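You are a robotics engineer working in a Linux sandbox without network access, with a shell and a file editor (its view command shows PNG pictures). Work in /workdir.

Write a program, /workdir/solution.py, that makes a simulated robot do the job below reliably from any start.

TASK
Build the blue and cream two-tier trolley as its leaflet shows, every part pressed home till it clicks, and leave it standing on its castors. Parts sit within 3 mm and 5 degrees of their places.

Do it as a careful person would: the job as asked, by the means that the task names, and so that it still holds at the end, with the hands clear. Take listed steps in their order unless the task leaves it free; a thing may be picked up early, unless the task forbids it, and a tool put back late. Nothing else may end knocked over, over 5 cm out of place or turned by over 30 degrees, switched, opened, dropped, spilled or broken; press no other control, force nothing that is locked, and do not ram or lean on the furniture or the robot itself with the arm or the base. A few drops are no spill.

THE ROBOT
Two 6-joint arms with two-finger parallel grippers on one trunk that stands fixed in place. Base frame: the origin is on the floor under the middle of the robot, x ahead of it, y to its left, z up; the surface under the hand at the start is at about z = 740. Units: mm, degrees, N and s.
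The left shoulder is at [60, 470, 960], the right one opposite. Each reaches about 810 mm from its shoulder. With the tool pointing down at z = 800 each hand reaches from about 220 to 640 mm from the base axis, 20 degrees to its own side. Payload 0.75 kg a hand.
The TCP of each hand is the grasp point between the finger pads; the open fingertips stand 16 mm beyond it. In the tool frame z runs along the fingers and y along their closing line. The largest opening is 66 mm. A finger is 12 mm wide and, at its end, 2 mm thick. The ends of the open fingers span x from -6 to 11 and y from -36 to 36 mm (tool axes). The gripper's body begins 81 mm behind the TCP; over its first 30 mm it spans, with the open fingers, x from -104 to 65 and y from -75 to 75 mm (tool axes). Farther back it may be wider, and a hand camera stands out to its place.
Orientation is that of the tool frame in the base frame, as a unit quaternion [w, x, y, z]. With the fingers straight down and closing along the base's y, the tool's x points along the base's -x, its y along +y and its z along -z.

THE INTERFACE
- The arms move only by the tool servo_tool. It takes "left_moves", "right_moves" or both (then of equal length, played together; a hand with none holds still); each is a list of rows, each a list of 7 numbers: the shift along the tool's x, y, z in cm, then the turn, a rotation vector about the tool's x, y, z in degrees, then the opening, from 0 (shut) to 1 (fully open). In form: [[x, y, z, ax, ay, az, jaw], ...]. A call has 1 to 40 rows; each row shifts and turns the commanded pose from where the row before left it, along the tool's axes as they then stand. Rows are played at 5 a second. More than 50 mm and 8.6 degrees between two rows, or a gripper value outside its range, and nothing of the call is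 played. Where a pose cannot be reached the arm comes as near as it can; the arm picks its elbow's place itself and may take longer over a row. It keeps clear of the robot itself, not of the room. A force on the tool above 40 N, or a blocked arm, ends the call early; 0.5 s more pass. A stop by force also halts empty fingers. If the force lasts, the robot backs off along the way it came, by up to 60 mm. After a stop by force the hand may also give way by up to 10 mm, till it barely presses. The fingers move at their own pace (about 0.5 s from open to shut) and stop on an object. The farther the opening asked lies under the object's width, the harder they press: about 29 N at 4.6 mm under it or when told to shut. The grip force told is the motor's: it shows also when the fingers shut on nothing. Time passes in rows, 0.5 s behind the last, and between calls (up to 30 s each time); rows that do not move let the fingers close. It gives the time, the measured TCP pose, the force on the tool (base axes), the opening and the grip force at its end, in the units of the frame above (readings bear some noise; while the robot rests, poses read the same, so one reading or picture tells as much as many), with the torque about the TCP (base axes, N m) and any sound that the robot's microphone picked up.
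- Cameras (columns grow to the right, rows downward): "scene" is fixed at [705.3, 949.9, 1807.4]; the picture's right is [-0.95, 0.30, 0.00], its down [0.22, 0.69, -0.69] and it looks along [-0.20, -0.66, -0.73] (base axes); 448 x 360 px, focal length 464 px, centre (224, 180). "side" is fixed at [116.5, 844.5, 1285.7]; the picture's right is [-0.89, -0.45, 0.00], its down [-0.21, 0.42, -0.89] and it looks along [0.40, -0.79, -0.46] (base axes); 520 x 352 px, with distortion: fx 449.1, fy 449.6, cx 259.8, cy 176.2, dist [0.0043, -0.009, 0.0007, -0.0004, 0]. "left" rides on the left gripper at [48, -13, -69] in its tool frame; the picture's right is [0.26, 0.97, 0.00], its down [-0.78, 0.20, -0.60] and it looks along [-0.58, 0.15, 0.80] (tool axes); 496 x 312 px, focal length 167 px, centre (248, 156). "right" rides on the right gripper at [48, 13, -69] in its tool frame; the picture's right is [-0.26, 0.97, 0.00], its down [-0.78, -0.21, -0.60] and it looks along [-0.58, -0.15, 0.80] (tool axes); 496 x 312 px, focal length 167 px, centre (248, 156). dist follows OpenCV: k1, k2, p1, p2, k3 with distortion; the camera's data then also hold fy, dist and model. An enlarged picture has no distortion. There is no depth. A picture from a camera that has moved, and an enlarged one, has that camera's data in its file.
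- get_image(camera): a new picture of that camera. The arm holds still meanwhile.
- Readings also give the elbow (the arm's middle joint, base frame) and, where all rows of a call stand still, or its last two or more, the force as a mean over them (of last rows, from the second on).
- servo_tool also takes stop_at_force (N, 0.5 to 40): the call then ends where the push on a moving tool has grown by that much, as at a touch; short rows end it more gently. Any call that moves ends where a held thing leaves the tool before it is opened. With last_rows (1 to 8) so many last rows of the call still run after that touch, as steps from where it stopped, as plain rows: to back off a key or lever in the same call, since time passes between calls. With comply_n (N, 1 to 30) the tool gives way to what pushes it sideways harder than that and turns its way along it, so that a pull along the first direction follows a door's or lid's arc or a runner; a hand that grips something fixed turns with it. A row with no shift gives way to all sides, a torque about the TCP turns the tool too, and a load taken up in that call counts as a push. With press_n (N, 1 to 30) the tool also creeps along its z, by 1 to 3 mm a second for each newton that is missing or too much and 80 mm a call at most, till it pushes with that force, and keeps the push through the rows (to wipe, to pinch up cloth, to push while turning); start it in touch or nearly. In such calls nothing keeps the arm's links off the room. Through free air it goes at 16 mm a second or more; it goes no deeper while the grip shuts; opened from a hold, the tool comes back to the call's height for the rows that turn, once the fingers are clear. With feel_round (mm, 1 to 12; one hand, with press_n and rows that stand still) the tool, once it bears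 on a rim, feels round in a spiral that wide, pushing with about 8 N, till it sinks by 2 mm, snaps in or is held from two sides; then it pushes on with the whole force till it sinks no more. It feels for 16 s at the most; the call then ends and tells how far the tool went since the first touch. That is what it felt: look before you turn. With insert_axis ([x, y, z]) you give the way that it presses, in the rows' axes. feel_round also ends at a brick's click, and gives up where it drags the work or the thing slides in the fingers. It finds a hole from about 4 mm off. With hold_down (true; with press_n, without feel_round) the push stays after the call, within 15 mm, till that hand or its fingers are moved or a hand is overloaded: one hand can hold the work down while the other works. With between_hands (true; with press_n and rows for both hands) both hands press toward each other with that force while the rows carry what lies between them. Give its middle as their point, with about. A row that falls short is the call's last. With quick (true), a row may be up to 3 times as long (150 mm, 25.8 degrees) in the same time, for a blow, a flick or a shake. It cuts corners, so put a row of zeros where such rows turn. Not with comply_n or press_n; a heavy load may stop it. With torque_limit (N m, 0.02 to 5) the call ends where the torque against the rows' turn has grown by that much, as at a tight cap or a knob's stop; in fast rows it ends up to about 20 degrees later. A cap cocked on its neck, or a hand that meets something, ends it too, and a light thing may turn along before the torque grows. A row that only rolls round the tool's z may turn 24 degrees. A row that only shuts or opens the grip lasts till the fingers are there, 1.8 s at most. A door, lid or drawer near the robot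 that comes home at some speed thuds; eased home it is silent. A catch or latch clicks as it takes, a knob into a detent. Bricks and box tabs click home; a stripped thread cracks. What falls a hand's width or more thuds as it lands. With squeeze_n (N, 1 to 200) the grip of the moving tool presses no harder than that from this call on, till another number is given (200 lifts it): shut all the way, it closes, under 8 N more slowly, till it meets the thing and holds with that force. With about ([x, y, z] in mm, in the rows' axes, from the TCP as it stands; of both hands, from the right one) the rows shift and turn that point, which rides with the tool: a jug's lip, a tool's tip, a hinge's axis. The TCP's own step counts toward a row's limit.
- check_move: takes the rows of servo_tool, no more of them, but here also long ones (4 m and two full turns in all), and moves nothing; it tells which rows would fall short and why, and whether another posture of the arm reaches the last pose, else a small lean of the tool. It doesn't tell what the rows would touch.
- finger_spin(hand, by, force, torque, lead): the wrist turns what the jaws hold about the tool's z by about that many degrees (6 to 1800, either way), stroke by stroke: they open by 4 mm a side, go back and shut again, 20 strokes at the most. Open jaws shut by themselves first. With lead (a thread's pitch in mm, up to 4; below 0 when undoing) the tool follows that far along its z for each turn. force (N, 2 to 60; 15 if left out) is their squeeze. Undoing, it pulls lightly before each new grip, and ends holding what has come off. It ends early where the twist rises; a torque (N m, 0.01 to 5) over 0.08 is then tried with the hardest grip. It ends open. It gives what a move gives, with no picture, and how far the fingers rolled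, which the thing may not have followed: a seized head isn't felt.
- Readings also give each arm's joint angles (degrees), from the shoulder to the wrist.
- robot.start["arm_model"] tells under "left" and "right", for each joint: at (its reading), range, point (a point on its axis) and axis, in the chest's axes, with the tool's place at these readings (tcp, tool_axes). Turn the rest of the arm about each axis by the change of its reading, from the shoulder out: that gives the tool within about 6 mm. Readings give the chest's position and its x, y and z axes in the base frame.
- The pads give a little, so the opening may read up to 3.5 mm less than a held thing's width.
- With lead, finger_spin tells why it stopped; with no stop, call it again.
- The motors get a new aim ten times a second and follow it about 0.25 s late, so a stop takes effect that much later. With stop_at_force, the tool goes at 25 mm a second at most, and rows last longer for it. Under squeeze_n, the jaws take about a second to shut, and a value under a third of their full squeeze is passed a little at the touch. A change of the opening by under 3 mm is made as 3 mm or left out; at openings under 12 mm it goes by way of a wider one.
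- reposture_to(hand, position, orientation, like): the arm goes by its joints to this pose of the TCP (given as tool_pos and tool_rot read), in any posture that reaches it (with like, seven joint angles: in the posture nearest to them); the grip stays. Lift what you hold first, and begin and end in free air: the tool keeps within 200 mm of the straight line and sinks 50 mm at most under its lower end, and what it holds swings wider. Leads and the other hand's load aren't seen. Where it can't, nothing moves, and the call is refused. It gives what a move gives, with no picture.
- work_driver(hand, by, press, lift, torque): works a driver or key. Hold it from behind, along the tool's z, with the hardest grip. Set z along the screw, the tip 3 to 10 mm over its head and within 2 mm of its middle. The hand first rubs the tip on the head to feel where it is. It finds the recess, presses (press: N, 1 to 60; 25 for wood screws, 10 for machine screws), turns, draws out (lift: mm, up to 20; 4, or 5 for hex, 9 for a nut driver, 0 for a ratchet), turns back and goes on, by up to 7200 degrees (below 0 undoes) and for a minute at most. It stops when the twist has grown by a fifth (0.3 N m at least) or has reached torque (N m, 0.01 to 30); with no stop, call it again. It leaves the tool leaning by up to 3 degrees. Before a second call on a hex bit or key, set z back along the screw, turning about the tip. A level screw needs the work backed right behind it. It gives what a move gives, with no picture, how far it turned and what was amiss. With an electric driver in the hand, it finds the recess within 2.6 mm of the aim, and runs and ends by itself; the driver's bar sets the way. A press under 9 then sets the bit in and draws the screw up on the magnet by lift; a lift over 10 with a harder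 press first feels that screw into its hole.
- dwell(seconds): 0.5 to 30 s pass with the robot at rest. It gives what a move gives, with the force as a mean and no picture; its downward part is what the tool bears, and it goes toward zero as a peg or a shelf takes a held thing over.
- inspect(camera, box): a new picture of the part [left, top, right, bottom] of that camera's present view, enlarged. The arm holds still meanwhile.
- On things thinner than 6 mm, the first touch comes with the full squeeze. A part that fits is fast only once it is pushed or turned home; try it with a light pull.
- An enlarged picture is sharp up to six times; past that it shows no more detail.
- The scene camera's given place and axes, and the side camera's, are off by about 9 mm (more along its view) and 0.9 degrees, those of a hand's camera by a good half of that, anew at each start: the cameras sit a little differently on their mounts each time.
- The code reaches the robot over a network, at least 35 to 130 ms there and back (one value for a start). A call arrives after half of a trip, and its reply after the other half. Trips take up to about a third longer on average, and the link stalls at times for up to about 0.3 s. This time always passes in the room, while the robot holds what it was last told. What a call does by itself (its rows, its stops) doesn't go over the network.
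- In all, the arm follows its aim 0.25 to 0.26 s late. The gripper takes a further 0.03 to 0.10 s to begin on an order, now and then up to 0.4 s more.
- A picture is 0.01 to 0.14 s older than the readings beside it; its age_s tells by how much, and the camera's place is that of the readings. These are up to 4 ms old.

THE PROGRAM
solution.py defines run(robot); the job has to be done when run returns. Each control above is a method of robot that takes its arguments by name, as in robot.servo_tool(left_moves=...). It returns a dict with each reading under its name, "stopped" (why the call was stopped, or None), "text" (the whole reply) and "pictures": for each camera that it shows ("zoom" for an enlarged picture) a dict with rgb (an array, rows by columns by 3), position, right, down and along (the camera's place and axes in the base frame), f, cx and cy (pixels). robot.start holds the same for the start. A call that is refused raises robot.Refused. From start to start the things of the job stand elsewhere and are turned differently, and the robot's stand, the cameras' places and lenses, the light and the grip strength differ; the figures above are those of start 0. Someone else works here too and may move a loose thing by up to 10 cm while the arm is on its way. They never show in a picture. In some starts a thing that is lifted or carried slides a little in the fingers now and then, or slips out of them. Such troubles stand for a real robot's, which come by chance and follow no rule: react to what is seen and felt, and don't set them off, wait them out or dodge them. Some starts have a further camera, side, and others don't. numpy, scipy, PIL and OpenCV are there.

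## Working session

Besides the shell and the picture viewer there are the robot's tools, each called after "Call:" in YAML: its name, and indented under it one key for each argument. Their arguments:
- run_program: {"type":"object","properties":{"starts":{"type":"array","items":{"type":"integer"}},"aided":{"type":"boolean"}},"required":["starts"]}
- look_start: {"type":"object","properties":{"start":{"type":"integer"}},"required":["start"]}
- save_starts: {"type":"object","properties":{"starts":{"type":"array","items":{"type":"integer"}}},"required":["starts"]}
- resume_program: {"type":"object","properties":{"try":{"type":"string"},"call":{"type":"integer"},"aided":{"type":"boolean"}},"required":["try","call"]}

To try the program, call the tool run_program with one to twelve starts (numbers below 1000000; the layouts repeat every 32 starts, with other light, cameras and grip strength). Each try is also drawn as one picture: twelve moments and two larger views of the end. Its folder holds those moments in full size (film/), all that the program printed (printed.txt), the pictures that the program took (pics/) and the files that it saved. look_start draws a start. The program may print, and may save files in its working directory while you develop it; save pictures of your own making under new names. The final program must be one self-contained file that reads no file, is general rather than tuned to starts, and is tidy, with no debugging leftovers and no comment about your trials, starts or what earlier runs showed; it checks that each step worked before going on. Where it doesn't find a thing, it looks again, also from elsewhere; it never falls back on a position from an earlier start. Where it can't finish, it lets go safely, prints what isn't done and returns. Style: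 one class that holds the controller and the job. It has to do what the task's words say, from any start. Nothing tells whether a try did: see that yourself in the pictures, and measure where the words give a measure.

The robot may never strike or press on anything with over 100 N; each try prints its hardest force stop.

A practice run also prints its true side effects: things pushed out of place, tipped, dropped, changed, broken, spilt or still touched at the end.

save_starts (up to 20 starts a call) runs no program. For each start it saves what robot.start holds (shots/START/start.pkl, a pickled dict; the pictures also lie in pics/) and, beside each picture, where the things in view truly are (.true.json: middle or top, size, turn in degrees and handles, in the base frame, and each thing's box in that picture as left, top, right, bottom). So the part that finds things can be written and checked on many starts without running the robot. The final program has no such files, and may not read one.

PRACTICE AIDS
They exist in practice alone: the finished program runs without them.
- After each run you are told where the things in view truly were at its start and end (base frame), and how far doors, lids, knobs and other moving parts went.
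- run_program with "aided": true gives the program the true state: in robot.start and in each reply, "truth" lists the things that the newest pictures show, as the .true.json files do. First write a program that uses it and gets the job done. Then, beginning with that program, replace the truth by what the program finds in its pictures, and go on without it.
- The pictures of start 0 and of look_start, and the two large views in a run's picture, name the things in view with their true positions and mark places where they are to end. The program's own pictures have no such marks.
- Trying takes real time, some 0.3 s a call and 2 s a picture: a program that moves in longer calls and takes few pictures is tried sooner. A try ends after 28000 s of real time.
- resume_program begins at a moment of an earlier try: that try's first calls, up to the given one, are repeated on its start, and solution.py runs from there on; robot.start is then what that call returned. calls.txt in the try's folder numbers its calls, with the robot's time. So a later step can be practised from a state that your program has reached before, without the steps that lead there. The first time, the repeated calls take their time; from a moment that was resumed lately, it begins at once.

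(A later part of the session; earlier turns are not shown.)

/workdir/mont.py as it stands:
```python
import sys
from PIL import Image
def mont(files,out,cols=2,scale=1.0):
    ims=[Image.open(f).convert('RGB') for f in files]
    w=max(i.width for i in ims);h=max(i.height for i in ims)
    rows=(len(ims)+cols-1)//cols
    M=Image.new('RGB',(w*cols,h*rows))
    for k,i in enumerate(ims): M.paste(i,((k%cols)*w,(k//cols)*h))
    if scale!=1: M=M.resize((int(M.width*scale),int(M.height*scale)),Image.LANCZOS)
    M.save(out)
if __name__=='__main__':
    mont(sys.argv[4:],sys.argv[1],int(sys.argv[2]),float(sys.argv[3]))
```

```bash
cd /workdir; R=$(ls -d runs/* | tail -1); cat $R/printed.txt | cut -c1-400; ls $R/pics | grep png | tr '\n' ' '
```

```text
/workdir/runs/003_start0 ['.link', 'solution.py', 'printed.txt', 'pics'] 2
zero real 0.23 0.8 [329.7, 124.8, 1032.7] [-0.009, 0.001, 1.0, 0.007] [0.3, -1.9, 1.6] 66.0 [] None
zero real 0.20 1.6 [329.7, 124.8, 1032.7] [-0.009, 0.001, 1.0, 0.007] [0.9, -0.7, -0.2] 66.0 [] None
zero real 0.20 2.3 [329.8, 124.8, 1032.7] [-0.009, 0.001, 1.0, 0.007] [0.5, -0.9, 0.9] 66.0 [] None
t: 2.3
left_tool_pos: [329.8, 124.8, 1032.7]
left_tool_rot: [-0.009, 0.001, 1.0, 0.007]
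left_ft_force: [0.5, -0.9, 0.9]
left_mean force: [0.76, -0.93, 0.72]
left_ft_torque: [0.07, 0.02, 0.01]
left_grip_width: 66.0
left_gripper_force: 0.1
left_joint angles: [51.8, 16.6, 0.0, 73.1, 0.4, 91.6, 51.6]
left_elbow: [148.1, 357.7, 1230.9]
right_tool_pos: [335.4, -109.5, 1037.5]
right_tool_rot: [-0.007, -0.003, 1.0, -0.009]
right_ft_force: [1.0, 1.4, 0.8]
right_mean force: [0.9, 1.23, 0.37]
right_ft_torque: [-0.03, 0.04, 0.01]
right_grip_width: 66.0
right_gripper_force: 0.0
right_joint angles: [52.6, 20.0, 0.0, 67.0, 0.0, 94.3, 52.2]
right_elbow: [156.1, -344.0, 1221.0]
left joints allow a turn about the tool's z of: [220.0, -120.0]
chest position: [-0.2, -0.1, 960.1]
chest axes: [[1.0, 0.0, 0.0], [0.0, 1.0, 0.0], [0.0, 0.0, 1.0]]
['stopped', 'text', 't', 'left_tool_pos', 'left_tool_rot', 'left_ft_force', 'left_mean force', 'left_ft_torque', 'left_grip_width', 'left_gripper_force', 'left_joint angles', 'left_elbow', 'right_tool_pos', 'right_tool_rot', 'right_ft_force', 'right_mean force', 'right_ft_torque', 'right_grip_width', 'right_gripper_force', 'right_joint angles', 'right_elbow', "left joints allow a turn about the to
move real 0.48 4.1 [419.1, 149.5, 881.3] [0.001, 0.001, 1.0, -0.002] [-2.8, 2.1, 0.2] 66.0 [] None
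zero real 0.20 4.9 [419.3, 149.3, 880.8] [0.001, 0.001, 1.0, -0.002] [-2.1, 2.3, 0.2] 66.0 [] None
zero real 0.20 5.6 [419.2, 149.2, 880.7] [0.001, 0.001, 1.0, -0.002] [-2.3, 1.4, 0.8] 66.0 [] None
dwell real 0.35 6.7 [419.2, 149.2, 880.6] [0.001, 0.001, 1.0, -0.002] [-1.9, 0.8, 1.0] 66.0 [] None
1mm x real 0.22 7.5 [419.1, 149.4, 880.5] [0.0, 0.001, 1.0, -0.002] [-3.3, 1.8, 0.8] 66.0 [] None
1mm x real 0.23 8.2 [419.1, 149.4, 880.5] [0.0, 0.001, 1.0, -0.002] [0.2, -0.6, 0.3] 66.0 [] None
1mm x real 0.22 9.0 [419.0, 149.4, 880.4] [0.0, 0.001, 1.0, -0.002] [1.1, -0.9, -0.2] 66.0 [] None
1mm x real 0.21 9.8 [418.7, 149.8, 880.2] [0.0, 0.001, 1.0, -0.001] [3.5, -3.4, -0.1] 66.0 [] None
1mm x real 0.22 10.5 [418.0, 150.6, 879.2] [-0.002, 0.001, 1.0, 0.0] [3.6, -2.8, 0.4] 66.0 [] None
1mm x real 0.21 11.3 [417.3, 150.9, 878.3] [-0.003, 0.001, 1.0, 0.001] [4.5, -3.4, 0.7] 66.0 [] None
-1mm x real 0.38 12.1 [417.2, 150.9, 878.3] [-0.003, 0.001, 1.0, 0.001] [1.7, -1.0, -0.2] 66.0 [] None
-1mm x real 0.22 12.8 [417.1, 150.9, 878.3] [-0.003, 0.001, 1.0, 0.001] [-0.9, -0.2, -0.8] 66.0 [] None
-1mm x real 0.22 13.6 [416.8, 151.1, 878.4] [-0.004, 0.001, 1.0, 0.002] [-2.8, 3.1, -0.6] 66.0 [] None
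-1mm x real 0.21 14.4 [417.4, 150.4, 879.2] [-0.003, 0.001, 1.0, 0.001] [-5.5, 4.4, -1.2] 66.0 [] None
-1mm x real 0.21 15.2 [418.7, 149.4, 881.0] [-0.001, 0.001, 1.0, -0.001] [-6.4, 5.9, -0.5] 66.0 [] None
-1mm x real 0.21 16.0 [419.0, 149.3, 881.4] [-0.001, 0.002, 1.0, -0.001] [-4.0, 3.9, 0.9] 66.0 [] None
-2mm z real 0.21 16.7 [418.9, 149.7, 881.5] [-0.002, 0.002, 1.0, 0.0] [-5.9, 4.0, -0.3] 66.0 [] None
-2mm z real 0.32 17.5 [418.3, 150.2, 881.8] [-0.003, 0.002, 1.0, 0.002] [-4.4, 4.0, -0.8] 66.0 [] None
-2mm z real 0.22 18.3 [418.3, 150.3, 883.1] [-0.004, 0.002, 1.0, 0.003] [-3.9, 4.0, -0.6] 66.0 [] None
-2mm z real 0.24 19.1 [418.6, 150.2, 884.4] [-0.005, 0.002, 1.0, 0.004] [-3.3, 2.8, -1.9] 66.0 [] None
get_image 0.2968924045562744 taken ['stopped', 'text', 'taken', 'pictures']
inspect 0.2790193557739258 2.00 times; it has an f, cx and cy of its own ['stopped', 'text', '2.00 times; it has an f, cx and cy of its own', 'pictures']
check 0.09839653968811035 {'stopped': None, 'text': 'left hand would fall short: row 1 (row 1: the arm is stretched; short by 163.0 mm and 0.0 degrees; no clear posture reaches the last pose from here)', 'left hand would fall short': 'row 1 (row 1: the arm is stretched; short by 163.0 mm and 0.0 degrees; no clear posture reaches the last pose from here)', 'pictures': {}}
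repost real 0.30 20.3 [397.9, 200.8, 886.9] [-0.013, -0.001, 1.0, 0.009] [6.2, -5.4, -1.6] 66.0 [] None
t: 20.3
left_tool_pos: [397.9, 200.8, 886.9]
left_tool_rot: [-0.013, -0.001, 1.0, 0.009]
left_ft_force: [6.2, -5.4, -1.6]
left_ft_torque: [0.05, 0.03, 0.08]
left_grip_width: 66.0
left_gripper_force: 0.1
left_joint angles: [38.5, 22.0, 0.0, 93.6, 0.2, 66.2, 38.4]
left_elbow: [191.2, 366.0, 1216.1]
right_tool_pos: [335.2, -109.4, 1037.5]
right_tool_rot: [-0.007, -0.003, 1.0, -0.009]
right_ft_force: [0.3, 0.3, -0.2]
right_ft_torque: [-0.03, 0.05, -0.01]
right_grip_width: 66.0
right_gripper_force: 0.0
right_joint angles: [52.7, 20.0, 0.0, 67.0, 0.0, 94.3, 52.2]
right_elbow: [156.0, -344.0, 1222.1]
chest position: [-0.2, -0.1, 960.1]
chest axes: [[1.0, 0.0, 0.0], [0.0, 1.0, 0.0], [0.0, 0.0, 1.0]]
shut real 0.28 21.5 [397.6, 201.6, 887.5] [-0.012, 0.0, 1.0, 0.01] [5.2, -4.3, -1.2] 0.0 [] None
half real 0.25 22.5 [397.1, 202.0, 887.6] [-0.013, 0.0, 1.0, 0.01] [2.8, -2.2, -1.7] 26.0 [] None
000_left.png 000_right.png 000_scene.png 000_side.png 027_left.png 028_zoom.png 032_zoom.png 035_zoom.png 036_zoom.png 
```

```bash
cd /workdir; P=runs/003_start0/pics; python3 mont.py tmp/a.png 3 1.2 $P/027_left.png $P/028_zoom.png $P/032_zoom.png $P/035_zoom.png $P/036_zoom.png; python3 -c "
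import importlib
for m in 'numpy scipy cv2 PIL matplotlib numba torch sklearn skimage mujoco'.split():
    try: print(m, importlib.import_module(m).__version__)
    except Exception as e: print(m,'no')
"; which gcc g++ cc
```

```text
numpy 2.3.5
scipy 1.16.1
cv2 4.12.0
PIL 12.3.0
matplotlib no
numba no
torch no
sklearn no
skimage no
mujoco 3.10.0which: no gcc in (/usr/local/sbin:/usr/local/bin:/usr/sbin:/usr/bin:/sbin:/bin)
which: no g++ in (/usr/local/sbin:/usr/local/bin:/usr/sbin:/usr/bin:/sbin:/bin)
which: no cc in (/usr/local/sbin:/usr/local/bin:/usr/sbin:/usr/bin:/sbin:/bin)
```

View /workdir/tmp/a.png

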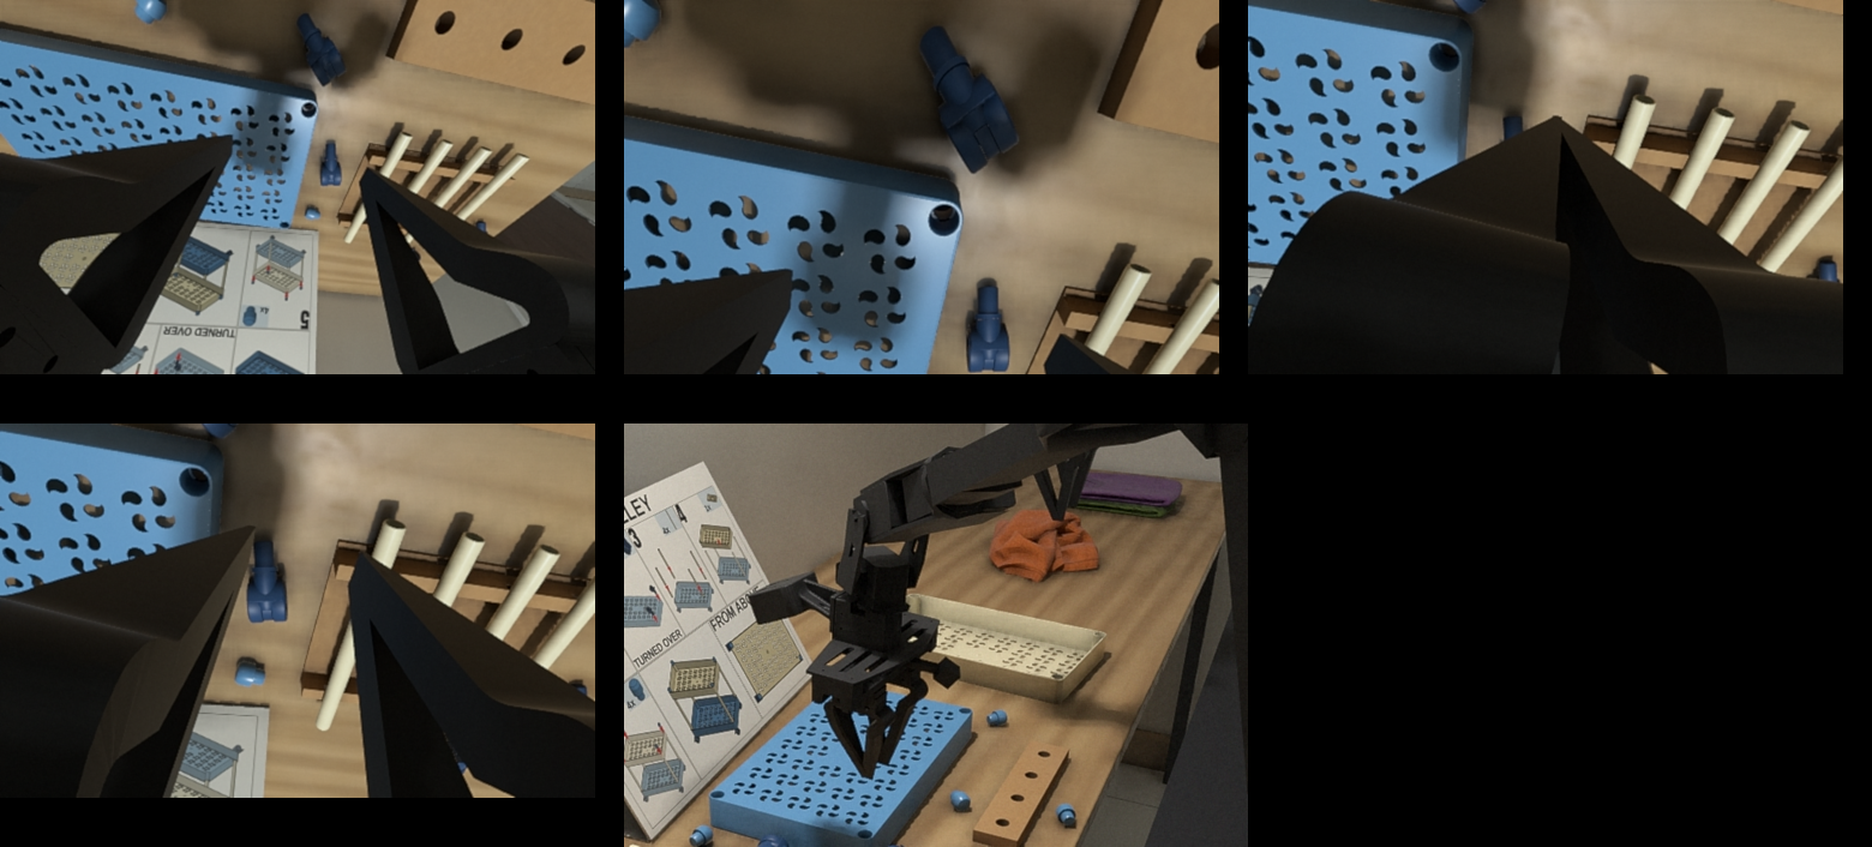

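```bash
cd /workdir; df -h . | tail -1; cat > dev.py <<'E'
import numpy as np, pickle, time
from scipy.spatial.transform import Rotation as Rot
np.set_printoptions(precision=2,suppress=True,linewidth=170)
DOWN=np.diag([-1.,1,-1])
def rot(v): return Rot.from_rotvec(np.asarray(v,float),degrees=True).as_matrix()
def rvec(R): return Rot.from_matrix(R).as_rotvec(degrees=True)
def pose(r,h):
    q=r[h+'_tool_rot']; return np.array(r[h+'_tool_pos']),Rot.from_quat([q[1],q[2],q[3],q[0]]).as_matrix()
def rows_to(p0,R0,p1,R1,jaw,step=30,ang=6):
    rv=rvec(R0.T@R1)
    n=int(max(1,np.ceil(np.linalg.norm(p1-p0)/step),np.ceil(np.linalg.norm(rv)/ang)))
    out=[];R=R0
    for i in range(n):
        out.append([*(R.T@(p1-p0)/n/10),*(rv/n),jaw]); R=R@rot(rv/n)
    return [[float(v) for v in r] for r in out]
def tool(yaw=0,tilt=0,lean=0):
    "yaw about base z; tilt>0 points the fingers forward (away from the camera side); lean about tool x"
    return rot([0,0,yaw])@rot([0,-tilt,0])@DOWN@rot([lean,0,0])
class Dev:
    def __init__(s,robot):
        s.robot=robot; s.r=robot.start; s.jaw={h:(1 if s.r[h+'_grip_width']>60 else 0) for h in('left','right')}; s.log=[]
    def pose(s,h): return pose(s.r,h)
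    def servo(s,h,rows,**kw):
        for i in range(0,len(rows),40):
            s.r=s.robot.servo_tool(**{h+'_moves':rows[i:i+40]},**kw)
            if s.r['stopped']: print('STOP',s.r['stopped']); break
        return s.r
    def go(s,h,p,R=None,jaw=None,it=1,step=30,ang=6,**kw):
        if jaw is not None: s.jaw[h]=jaw
        for i in range(it):
            p0,R0=s.pose(h)
            if R is None: R=R0
            s.servo(h,rows_to(p0,R0,np.array(p,float),R,s.jaw[h],step,ang),**kw)
            if s.r['stopped']: break
        return s.r
    def rel(s,h,d,step=30,**kw):
        p,R=s.pose(h); return s.go(h,p+np.array(d,float),R,step=step,**kw)
    def grip(s,h,jaw,**kw):
        s.jaw[h]=jaw; return s.servo(h,[[0,0,0,0,0,0,jaw]]*3,**kw)
    def pic(s,cam,box=None,tag=''):
        z=s.robot.get_image(camera=cam) if box is None else s.robot.inspect(camera=cam,box=[int(b) for b in box])
        p=list(z['pictures'].values())[0]
        s.log.append(dict(tag=tag,cam=cam,pic=p,r={k:v for k,v in s.r.items() if k not in('pictures','text')},truth=z.get('truth')))
        return p
    def base(s,cam):
        P=s.robot.start['pictures'].get(cam) or s.pic(cam)
        if cam in('left','right'):
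            p,R=s.pose(cam); sg=1 if cam=='left' else -1
            al=np.array([-.58,.15*sg,.80]); ri=np.array([.26*sg,.97,0]); dn=np.array([-.78,.2*sg,-.6])
            return dict(position=p+R@np.array([48,-13*sg,-69.]),right=R@ri,down=R@dn,along=R@al,f=166.9,cx=248,cy=156,rgb=P['rgb'])
        return P
    def zoom(s,cam,X,size,tag=''):
        P=s.base(cam); d=np.array(X,float)-P['position']; z=d@P['along']
        u=P['cx']+P['f']*(d@P['right'])/z; v=P['cy']+P['f']*(d@P['down'])/z
        H,W=P['rgb'].shape[:2]; hh=min(max(size/2*P['f']/z,H/12),H/2); hw=hh*W/H
        u=np.clip(u,hw,W-hw); v=np.clip(v,hh,H-hh)
        return s.pic(cam,[u-hw,v-hh,u+hw,v+hh],tag)
    def show(s,h,tag=''):
        p,R=s.pose(h); print(tag,p,'z',R[:,2],'F',s.r[h+'_ft_force'],'w',s.r[h+'_grip_width'],s.r[h+'_gripper_force'],'q',s.r[h+'_joint angles'],[ (k,v) for k,v in s.r.items() if 'sound' in k or 'heard' in k])
    def save(s,name='log.pkl'): pickle.dump(dict(log=s.log,start={k:v for k,v in s.robot.start.items()}),open(name,'wb'))
E
cat > solution.py <<'E'
import sys; sys.path.insert(0,'/workdir')
from dev import *
def run(robot):
    d=Dev(robot)
    T=[t for t in robot.start['truth'] if t['name']=='blue trolley tray'][0]; c=np.array(T['centre'])
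    rng=np.random.default_rng(1)
    park={'left':[300,400,1050],'right':[300,-400,1050]}
    for h in park: d.go(h,park[h],tool(0,0))
    for cam in ('scene','side'):
        d.zoom(cam,c,330,'fix')
    for h,sg in(('left',1),('right',-1)):
        for j in (0,0.3,0.6,1):
            d.grip(h,j); d.pic(h,tag='fing'); d.pic(h,[186,100,310,178],tag='fingz')
        for k in range(22):
            yaw=rng.uniform(-120,30)*sg; tilt=rng.uniform(-20,25); lean=rng.uniform(-20,20)
            if k==0: yaw=tilt=lean=0
            R=tool(yaw,tilt,lean)
            aim=c+np.array([rng.uniform(-90,-40),sg*rng.uniform(20,140),17])
            ray=R@np.array([-.25,0,.97]); dist=rng.uniform(190,300)
            p=aim-ray*dist-R@np.array([48,0,-69])
            p[2]=max(p[2],860); p[0]=min(p[0],470)
            p0,R0=d.pose(h)
            ck=robot.check_move(**{h+'_moves':rows_to(p0,R0,p,R,1,45,8)[:40]})
            if 'short' in ck['text']: print('skip',ck['text'][:100]); continue
            d.go(h,p,R,1)
            d.pic(h,tag='cal'); d.zoom(h,aim,200,tag='calz')
        p,R=d.pose(h); d.go(h,[p[0]-50,p[1],1000],R); d.go(h,park[h],tool(0,0))
    d.save()
E
```

```text
/dev/vda        252G  1.4G   80G   2% /
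```

Call:
run_program:
  starts: [0,8,14]
  aided: true

```text
start 0: the program ran to its end; ended at 130 s after 172 calls; force stops 0; side effects: none; picture: runs/004_start0/film.png
truly, at the start (base frame, mm): blue trolley tray middle [500.0, 10.0, 757.0], turned -90.0 degrees; blue castor middle [653.0, 357.0, 749.0], turned -80.0 degrees; blue castor middle [557.0, 454.0, 749.0], turned -161.0 degrees; blue castor middle [470.0, 187.0, 749.0], turned -168.0 degrees; blue castor middle [366.0, 138.0, 749.0], turned -135.0 degrees; cream tube middle [520.0, 388.0, 762.0], turned -90.0 degrees; cream tube middle [520.0, 343.0, 762.0], turned -90.0 degrees; cream tube middle [520.0, 298.0, 762.0], turned -90.0 degrees; cream tube middle [520.0, 253.0, 762.0], turned -90.0 degrees; cream trolley tray middle [480.0, -361.0, 757.0], turned -6.0 degrees; blue end cap middle [575.0, 190.0, 749.0], turned 80.0 degrees; blue end cap middle [374.0, 17.0, 749.0], turned -43.0 degrees; blue end cap middle [395.0, -175.0, 749.0], turned 48.0 degrees; blue end cap middle [269.0, -2.0, 749.0], turned 119.0 degrees; fourth blue castor swivel middle [382.0, 154.0, 755.0], turned to 0.3 degrees (shut 0.0, open 360.0); fourth blue castor wheel middle [386.0, 158.0, 756.0], turned to -2.8 degrees (shut 0.0, open 360.0)
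truly, at the end (base frame, mm): blue trolley tray middle [500.0, 10.0, 757.0], turned -90.0 degrees; blue castor middle [653.0, 357.0, 749.0], turned -80.0 degrees; blue castor middle [557.0, 454.0, 749.0], turned -161.0 degrees; blue castor middle [470.0, 187.0, 749.0], turned -168.0 degrees; blue castor middle [366.0, 138.0, 749.0], turned -135.0 degrees; cream tube middle [520.0, 388.0, 762.0], turned -90.0 degrees; cream tube middle [520.0, 343.0, 762.0], turned -90.0 degrees; cream tube middle [520.0, 298.0, 762.0], turned -90.0 degrees; cream tube middle [520.0, 253.0, 762.0], turned -90.0 degrees; cream trolley tray middle [480.0, -361.0, 757.0], turned -6.0 degrees; blue end cap middle [575.0, 190.0, 749.0], turned 80.0 degrees; blue end cap middle [374.0, 17.0, 749.0], turned -43.0 degrees; blue end cap middle [395.0, -175.0, 749.0], turned 48.0 degrees; blue end cap middle [269.0, -2.0, 749.0], turned 119.0 degrees; castor block middle [345.0, 320.0, 751.0], turned -90.0 degrees; tube rest middle [520.0, 320.0, 751.0], turned -90.0 degrees
truly, parts that move: fourth blue castor swivel turns from 0 (shut) to 360 (open) degrees: 0.3 at the start, 0.3 to 0.3 on the way, 0.3 at the end; fourth blue castor wheel turns from 0 (shut) to 360 (open) degrees: -2.8 at the start, -2.8 to -2.8 on the way, -2.8 at the end; third blue castor wheel turns from 0 (shut) to 360 (open) degrees: -1.9 at the start, -1.9 to -1.9 on the way, -1.9 at the end; third blue castor swivel turns from 0 (shut) to 360 (open) degrees: 0.3 at the start, 0.3 to 0.3 on the way, 0.3 at the end
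skip left hand would fall short: row 4, 5 (row 4: the arm is stretched; short by 4.0 mm and 1.0 degrees; 
skip left hand would fall short: row 7, 8, 9 (row 7: the arm is stretched; short by 15.0 mm and 8.0 degre
skip left hand would fall short: row 4, 5 (row 4: the arm is stretched; short by 7.0 mm and 6.0 degrees; 
skip left hand would fall short: row 4, 5 (row 4: the arm is stretched; short by 9.0 mm and 7.0 degrees; 
skip left hand would fall short: row 3, 4 (row 3: the arm is stretched; short by 7.0 mm and 3.0 degrees; 
skip left hand would fall short: row 4, 5 (row 4: the arm is stretched; short by 5.0 mm and 1.0 degrees; 
skip left hand would fall short: row 5 (row 5: the arm is stretched; short by 10.0 mm and 4.0 degrees; no
skip right hand would fall short: row 8, 9, 10, 11, 12, 13, 14, 15 (row 8: the arm is stretched; short by
skip right hand would fall short: row 3, 4, 5, 6 (row 3: the arm is stretched; short by 6.0 mm and 6.0 de
skip right hand would fall short: row 1, 2, 3, 4 (row 1: the arm is stretched; short by 16.0 mm and 5.0 d
skip right hand would fall short: row 1, 2, 3 (row 1: the arm is stretched; short by 18.0 mm and 6.0 degr
skip right hand would fall short: row 12, 13, 14, 15, 16, 17 (row 12: the arm is stretched; short by 5.0

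start 8: the program ran to its end; ended at 125 s after 166 calls; force stops 0; side effects: none; picture: runs/004_start8/film.png
truly, at the start (base frame, mm): blue trolley tray middle [500.0, 60.0, 757.0], turned -90.0 degrees; blue castor middle [397.0, 380.0, 750.0], turned -6.0 degrees; blue castor middle [510.0, 255.0, 749.0], turned -99.0 degrees; blue castor middle [436.0, 257.0, 749.0], turned 38.0 degrees; blue castor middle [634.0, 518.0, 749.0], turned 20.0 degrees; cream tube middle [518.0, 459.0, 762.0], turned -90.0 degrees; cream tube middle [518.0, 414.0, 762.0], turned -90.0 degrees; cream tube middle [518.0, 369.0, 762.0], turned -90.0 degrees; cream tube middle [517.0, 324.0, 762.0], turned -90.0 degrees; cream trolley tray middle [447.0, -290.0, 757.0], turned 14.0 degrees; blue end cap middle [383.0, 215.0, 749.0], turned 94.0 degrees; blue end cap middle [398.0, -121.0, 749.0], turned 159.0 degrees; blue end cap middle [378.0, 16.0, 749.0], turned 29.0 degrees; blue end cap middle [376.0, 157.0, 749.0], turned -129.0 degrees; cap strip middle [320.0, 20.0, 747.0], turned -90.0 degrees; third blue castor wheel middle [414.0, 239.0, 756.0], turned to -1.9 degrees (shut 0.0, open 360.0)
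truly, at the end (base frame, mm): blue trolley tray middle [500.0, 60.0, 757.0], turned -90.0 degrees; blue castor middle [510.0, 255.0, 749.0], turned -99.0 degrees; blue castor middle [436.0, 257.0, 749.0], turned 38.0 degrees; blue castor middle [634.0, 518.0, 749.0], turned 20.0 degrees; cream tube middle [518.0, 459.0, 762.0], turned -90.0 degrees; cream tube middle [518.0, 414.0, 762.0], turned -90.0 degrees; cream tube middle [518.0, 369.0, 762.0], turned -90.0 degrees; cream tube middle [517.0, 324.0, 762.0], turned -90.0 degrees; cream trolley tray middle [447.0, -290.0, 757.0], turned 14.0 degrees; blue end cap middle [383.0, 215.0, 749.0], turned 94.0 degrees; blue end cap middle [398.0, -121.0, 749.0], turned 159.0 degrees; blue end cap middle [378.0, 16.0, 749.0], turned 29.0 degrees; blue end cap middle [376.0, 157.0, 749.0], turned -129.0 degrees; first blue castor wheel middle [383.0, 384.0, 775.0], turned to -1.3 degrees (shut 0.0, open 360.0); first blue castor swivel middle [386.0, 383.0, 769.0], turned to 1.1 degrees (shut 0.0, open 360.0); castor block middle [345.0, 370.0, 751.0], turned -90.0 degrees
truly, parts that move: third blue castor wheel turns from 0 (shut) to 360 (open) degrees: -1.9 at the start, -1.9 to -1.9 on the way, -1.9 at the end; first blue castor wheel turns from 0 (shut) to 360 (open) degrees: -1.3 at the start, -1.3 to -1.3 on the way, -1.3 at the end; first blue castor swivel turns from 0 (shut) to 360 (open) degrees: 1.1 at the start, 1.1 to 1.1 on the way, 1.1 at the end; third blue castor swivel turns from 0 (shut) to 360 (open) degrees: 0.3 at the start, 0.3 to 0.3 on the way, 0.3 at the end; second blue castor swivel turns from 0 (shut) to 360 (open) degrees: 0.4 at the start, 0.4 to 0.4 on the way, 0.4 at the end
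skip left hand would fall short: row 5 (row 5: the arm is stretched; short by 5.0 mm and 2.0 degrees; no 
skip left hand would fall short: row 9 (row 9: joint 5 at its end (1 is at the shoulder); short by 8.0 mm
skip left hand would fall short: row 5 (row 5: the arm is stretched; short by 7.0 mm and 2.0 degrees; no 
skip right hand would fall short: row 9 (row 9: the arm is stretched; short by 13.0 mm and 0.0 degrees; n
skip right hand would fall short: row 9 (row 9: the arm is stretched; short by 4.0 mm and 2.0 degrees; no
skip right hand would fall short: row 4, 5, 6, 7 (row 4: the arm is stretched; short by 3.0 mm and 1.0 de
skip right hand would fall short: row 8 (row 8: the arm is stretched; short by 14.0 mm and 6.0 degrees; n
skip right hand would fall short: row 5, 6, 7, 8, 9, 10, 11, 12, 13 (row 5: the arm is stretched; short b
skip right hand would fall short: row 4, 5 (row 4: the arm is stretched; short by 15.0 mm and 4.0 degrees
skip right hand would fall short: row 3, 4 (row 3: the arm is stretched; short by 27.0 mm and 6.0 degrees
skip right hand would fall short: row 2, 3, 4, 5 (row 2: the arm is stretched; short by 6.0 mm and 2.0 de
skip right hand would fall short: row 8, 9, 10, 11, 12, 13, 14, 15, 16, 17 (row 8: the arm is stretched; 
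skip right hand would fall short: row 6, 7, 8, 9, 10, 11, 12, 13 (row 6: the arm is stretched; short by 4
skip right hand would fall short: row 2, 3, 4, 5 (row 2: the arm is stretched; short by 3.0 mm and 4.0 de

start 14: the program ran to its end; ended at 127 s after 166 calls; force stops 0; side effects: none; picture: runs/004_start14/film.png
truly, at the start (base frame, mm): blue trolley tray middle [500.0, -40.0, 757.0], turned -90.0 degrees; blue castor middle [412.0, 168.0, 749.0], turned 172.0 degrees; blue castor middle [422.0, 372.0, 749.0], turned 156.0 degrees; blue castor middle [390.0, 280.0, 749.0], turned -86.0 degrees; blue castor middle [290.0, 287.0, 749.0], turned 112.0 degrees; cream tube middle [587.0, 332.0, 762.0], turned -122.0 degrees; cream tube middle [564.0, 294.0, 762.0], turned -122.0 degrees; cream tube middle [540.0, 256.0, 762.0], turned -122.0 degrees; cream tube middle [516.0, 218.0, 762.0], turned -122.0 degrees; cream trolley tray middle [475.0, -372.0, 757.0], turned -84.0 degrees; blue end cap middle [371.0, 25.0, 749.0], turned 90.0 degrees; blue end cap middle [384.0, -60.0, 749.0], turned 179.0 degrees; blue end cap middle [307.0, -248.0, 749.0], turned 90.0 degrees; blue end cap middle [301.0, -350.0, 749.0], turned 41.0 degrees; first blue castor swivel middle [434.0, 165.0, 755.0], turned to 0.0 degrees (shut 0.0, open 360.0); first blue castor wheel middle [440.0, 164.0, 756.0], turned to -3.5 degrees (shut 0.0, open 360.0)
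truly, at the end (base frame, mm): blue trolley tray middle [500.0, -40.0, 757.0], turned -90.0 degrees; blue castor middle [412.0, 168.0, 749.0], turned 172.0 degrees; blue castor middle [422.0, 372.0, 749.0], turned 156.0 degrees; blue castor middle [390.0, 280.0, 749.0], turned -86.0 degrees; cream tube middle [587.0, 332.0, 762.0], turned -122.0 degrees; cream tube middle [564.0, 294.0, 762.0], turned -122.0 degrees; cream tube middle [540.0, 256.0, 762.0], turned -122.0 degrees; cream tube middle [516.0, 218.0, 762.0], turned -122.0 degrees; cream trolley tray middle [475.0, -372.0, 757.0], turned -84.0 degrees; blue end cap middle [371.0, 25.0, 749.0], turned 90.0 degrees; blue end cap middle [384.0, -60.0, 749.0], turned 179.0 degrees; blue end cap middle [307.0, -248.0, 749.0], turned 90.0 degrees; blue end cap middle [301.0, -350.0, 749.0], turned 41.0 degrees; third blue castor wheel middle [388.0, 309.0, 756.0], turned to -1.9 degrees (shut 0.0, open 360.0); fourth blue castor swivel middle [298.0, 267.0, 755.0], turned to -0.2 degrees (shut 0.0, open 360.0); third blue castor swivel middle [389.0, 302.0, 755.0], turned to 0.3 degrees (shut 0.0, open 360.0)
truly, parts that move: first blue castor swivel turns from 0 (shut) to 360 (open) degrees: 0 at the start, 0 to 0 on the way, 0 at the end; first blue castor wheel turns from 0 (shut) to 360 (open) degrees: -3.5 at the start, -3.5 to -3.5 on the way, -3.5 at the end; third blue castor wheel turns from 0 (shut) to 360 (open) degrees: -1.9 at the start, -1.9 to -1.9 on the way, -1.9 at the end; third blue castor swivel turns from 0 (shut) to 360 (open) degrees: 0.3 at the start, 0.3 to 0.3 on the way, 0.3 at the end; fourth blue castor swivel turns from 0 (shut) to 360 (open) degrees: -0.2 at the start, -0.2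 to -0.2 on the way, -0.2 at the end
skip left hand would fall short: row 10 (row 10: the arm is stretched; short by 19.0 mm and 0.0 degrees; 
skip left hand would fall short: row 3, 4, 5 (row 3: the arm is stretched; short by 4.0 mm and 1.0 degree
skip left hand would fall short: row 2, 3, 4, 5, 6, 7, 8, 9 (row 2: the arm is stretched; short by 5.0 mm
skip left hand would fall short: row 9, 10, 11 (row 9: the arm is stretched; short by 6.0 mm and 8.0 degr
skip left hand would fall short: row 2, 3, 4, 5 (row 2: the arm is stretched; short by 7.0 mm and 6.0 deg
skip left hand would fall short: row 2, 3, 4, 5, 6 (row 2: the arm is stretched; short by 7.0 mm and 5.0 
skip left hand would fall short: row 1, 2 (row 1: the arm is stretched; short by 3.0 mm and 1.0 degrees; 
skip left hand would fall short: row 2, 3, 4 (row 2: the arm is stretched; short by 17.0 mm and 7.0 degre
skip left hand would fall short: row 3, 4, 5 (row 3: the arm is stretched; short by 4.0 mm and 1.0 degree
skip left hand would fall short: row 4, 5 (row 4: the arm is stretched; short by 10.0 mm and 5.0 degrees;
skip right hand would fall short: row 14, 15 (row 14: the arm is stretched; short by 3.0 mm and 6.0 degre
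skip right hand would fall short: row 6 (row 6: the arm is stretched; short by 7.0 mm and 7.0 degrees; no
skip right hand would fall short: row 1, 2, 3 (row 1: the arm is stretched; short by 30.0 mm and 7.0 degr
skip right hand would fall short: row 15, 16, 17 (row 15: the arm is stretched; short by 6.0 mm and 7.0 d
```

```bash
cd /workdir; ls runs
```

```text
002_start0
003_start0
004_start0
004_start14
004_start8
```

```bash
cd /workdir; cat > tmp/v1.py <<'E'
import pickle,numpy as np,cv2,sys
L=pickle.load(open('runs/004_start14/log.pkl','rb'))['log']
ims=[cv2.resize(e['pic']['rgb'],(496,360) if e['tag']=='fix' else (496,312)) for e in L if e['tag']=='fix']
ims=[cv2.copyMakeBorder(i,0,360-i.shape[0],0,0,0) for i in ims]
c=[e for e in L if e['tag'] in('cal','calz')]
ims+=[cv2.copyMakeBorder(e['pic']['rgb'],0,48,0,0,0) for e in c[:6]+c[-4:]]
M=np.vstack([np.hstack(ims[i:i+4]) for i in range(0,12,4)])
cv2.imwrite('tmp/a.png',M[...,::-1])
E
python3 tmp/v1.py; ls -la --time-style=full-iso runs/004_start*/ | grep -E "solution|film.png"
```

```text
-rw-r--r-- 1 agent agent  1261206 1970-01-01 00:00:00.000000000 +0000 film.png
-rw-r--r-- 1 agent agent     1357 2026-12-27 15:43:15.796687392 +0000 solution.py
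-rw-r--r-- 1 agent agent  1273029 1970-01-01 00:00:00.000000000 +0000 film.png
-rw-r--r-- 1 agent agent     1357 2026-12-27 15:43:16.036449459 +0000 solution.py
-rw-r--r-- 1 agent agent  1222583 1970-01-01 00:00:00.000000000 +0000 film.png
-rw-r--r-- 1 agent agent     1357 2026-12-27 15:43:15.597596935 +0000 solution.py
```

View /workdir/tmp/a.png

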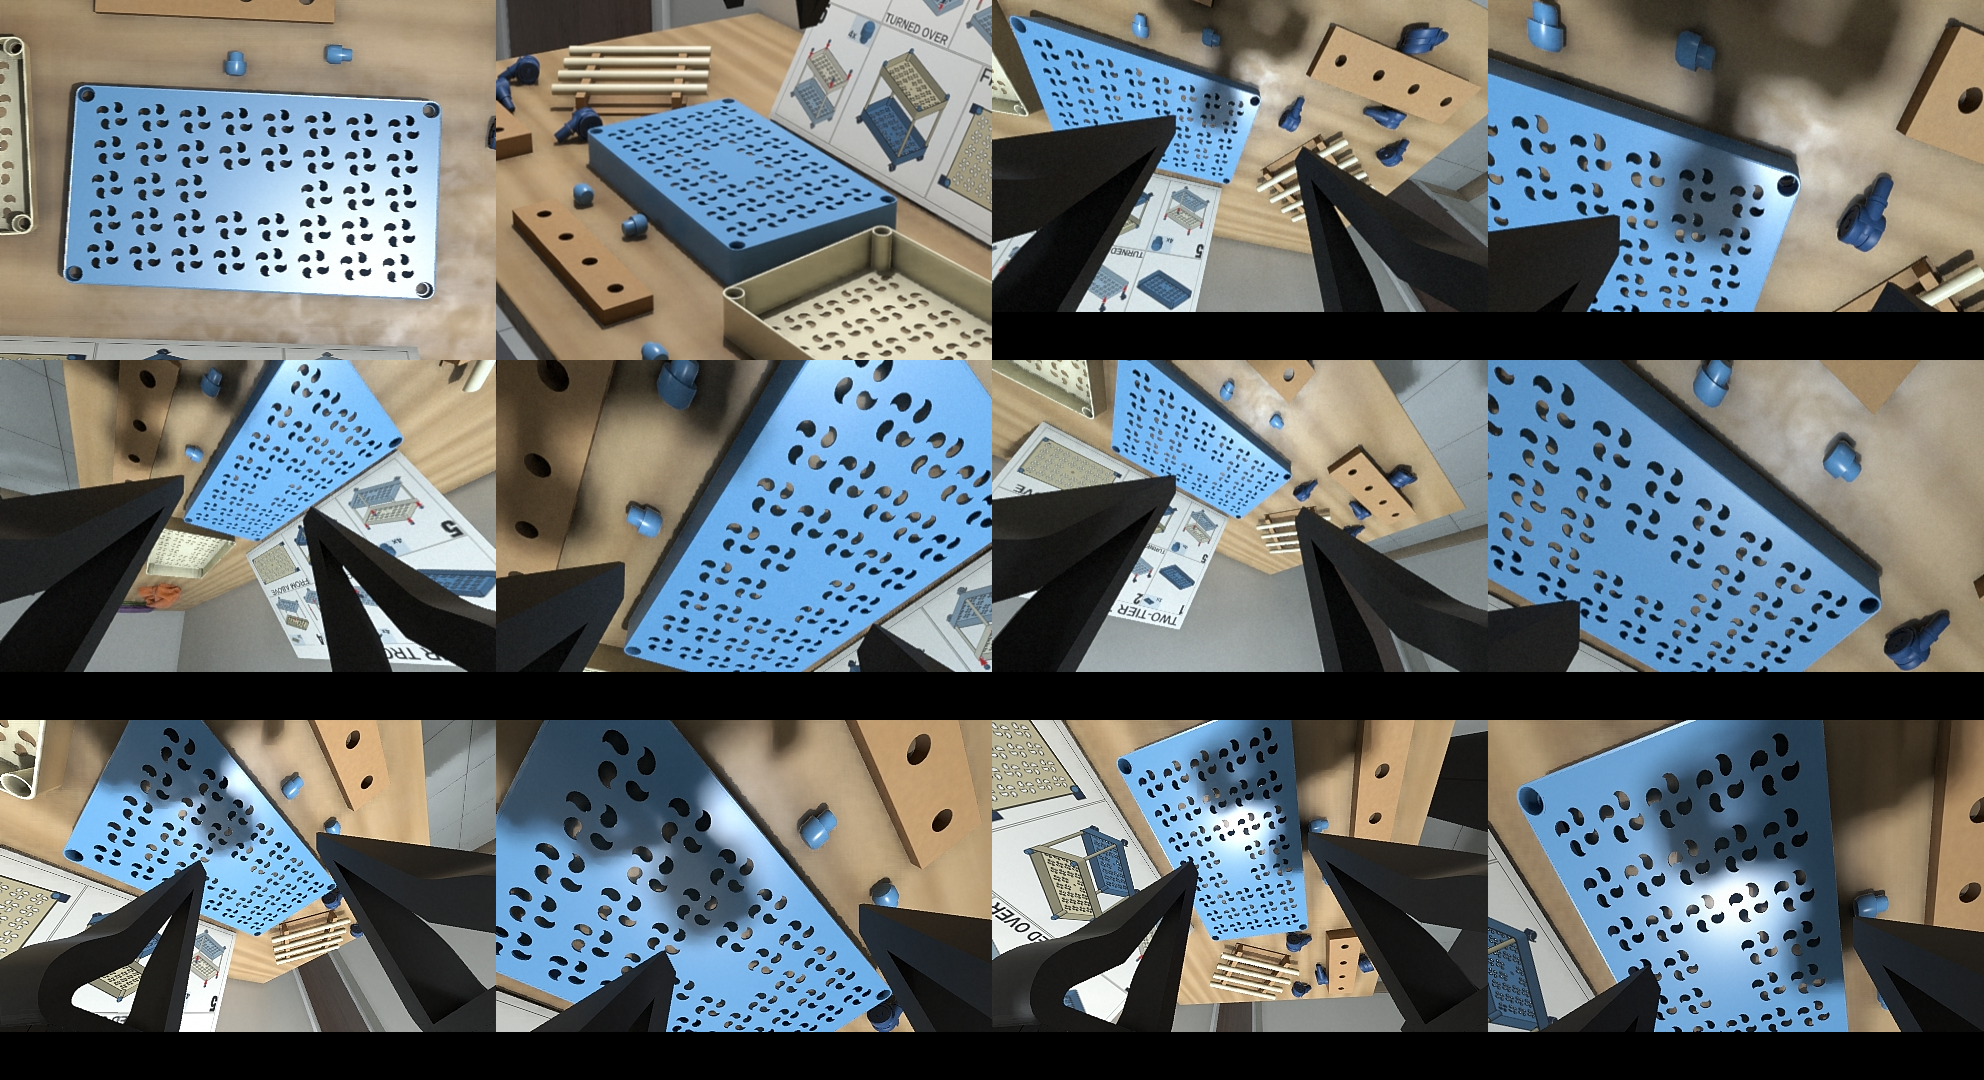

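```bash
cd /workdir; cat > tmp/v2.py <<'E'
import pickle,numpy as np,cv2,sys
sys.path.insert(0,'.')
np.set_printoptions(precision=2,suppress=True,linewidth=170)
L=pickle.load(open('runs/004_start14/log.pkl','rb'))['log']
P=L[0]['pic']; im=P['rgb']
def proj(P,X):
    d=X-P['position']; z=d@P['along']; return np.stack([P['cx']+P['f']*(d@P['right'])/z,P['cy']+P['f']*(d@P['down'])/z],-1)
s=4
u,v=np.meshgrid(np.arange(-190,190,1/s),np.arange(-120,120,1/s))
X=np.stack([500+v,-40+u,774+0*u],-1)
m=proj(P,X).astype(np.float32)-0.5
r=cv2.remap(im,m[...,0],m[...,1],cv2.INTER_CUBIC)
cv2.imwrite('tmp/a.png',r[...,::-1])
b=r[...,2].astype(float); bg=cv2.morphologyEx(b,cv2.MORPH_CLOSE,np.ones((70,70)))
k=(b<0.62*bg).astype(np.uint8)
n,lab,st,c=cv2.connectedComponentsWithStats(k)
ok=(st[:,4]>500)&(st[:,4]<3500)
c=c[ok]/s-[190,120]; a=st[ok,4]/s/s
c0=c[a<90].mean(0); print(len(c),c0); 
o=np.lexsort((c[:,0],np.round(c[:,1]/8)))
print(np.c_[c-c0,a][o][:44]); print((c-c0)[a>90],a[a>90])
E
python3 tmp/v2.py
```

```text
158 [ 6.34 10.3 ]
[[-143.56  -83.46  154.19]
 [ 141.58  -80.42  148.94]
 [-116.52  -72.72   56.5 ]
 [ -82.15  -72.44   55.5 ]
 [ -47.77  -72.09   55.75]
 [ -13.36  -71.68   57.19]
 [  21.    -71.4    55.69]
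 [  55.43  -71.08   55.44]
 [  89.85  -70.71   55.5 ]
 [ 124.3   -70.41   55.  ]
 [-129.39  -70.04   54.88]
 [ -95.04  -69.67   55.69]
 [ -60.65  -69.31   54.06]
 [ -26.24  -68.98   56.  ]
 [   8.16  -68.6    55.75]
 [  42.55  -68.33   55.81]
 [  76.96  -67.93   55.75]
 [ 111.45  -67.62   55.  ]
 [-126.65  -57.12   55.81]
 [-113.77  -59.89   57.56]
 [ -92.26  -56.77   55.31]
 [ -79.41  -59.55   56.81]
 [ -57.89  -56.46   56.81]
 [ -44.99  -59.23   55.75]
 [ -23.52  -56.14   56.38]
 [ -10.54  -58.89   55.75]
 [  10.94  -55.77   55.94]
 [  23.82  -58.52   55.31]
 [  45.26  -55.49   55.31]
 [  58.14  -58.18   54.81]
 [  79.7   -55.08   54.94]
 [  92.63  -57.84   54.44]
 [ 114.12  -54.73   54.5 ]
 [ 127.07  -57.48   54.56]
 [-129.7   -38.71   56.19]
 [-116.82  -41.48   56.38]
 [ -95.25  -38.37   56.5 ]
 [ -82.47  -41.1    56.69]
 [ -48.07  -40.73   56.38]
 [ -13.67  -40.41   55.75]
 [  20.72  -40.04   56.56]
 [  55.17  -39.66   53.81]
 [  89.52  -39.32   53.62]
 [ 123.98  -38.97   53.44]]
[[-143.56  -83.46]
 [ 141.58  -80.42]
 [-189.91   35.81]
 [-145.15   78.37]] [154.19 148.94 153.19 150.81]
```

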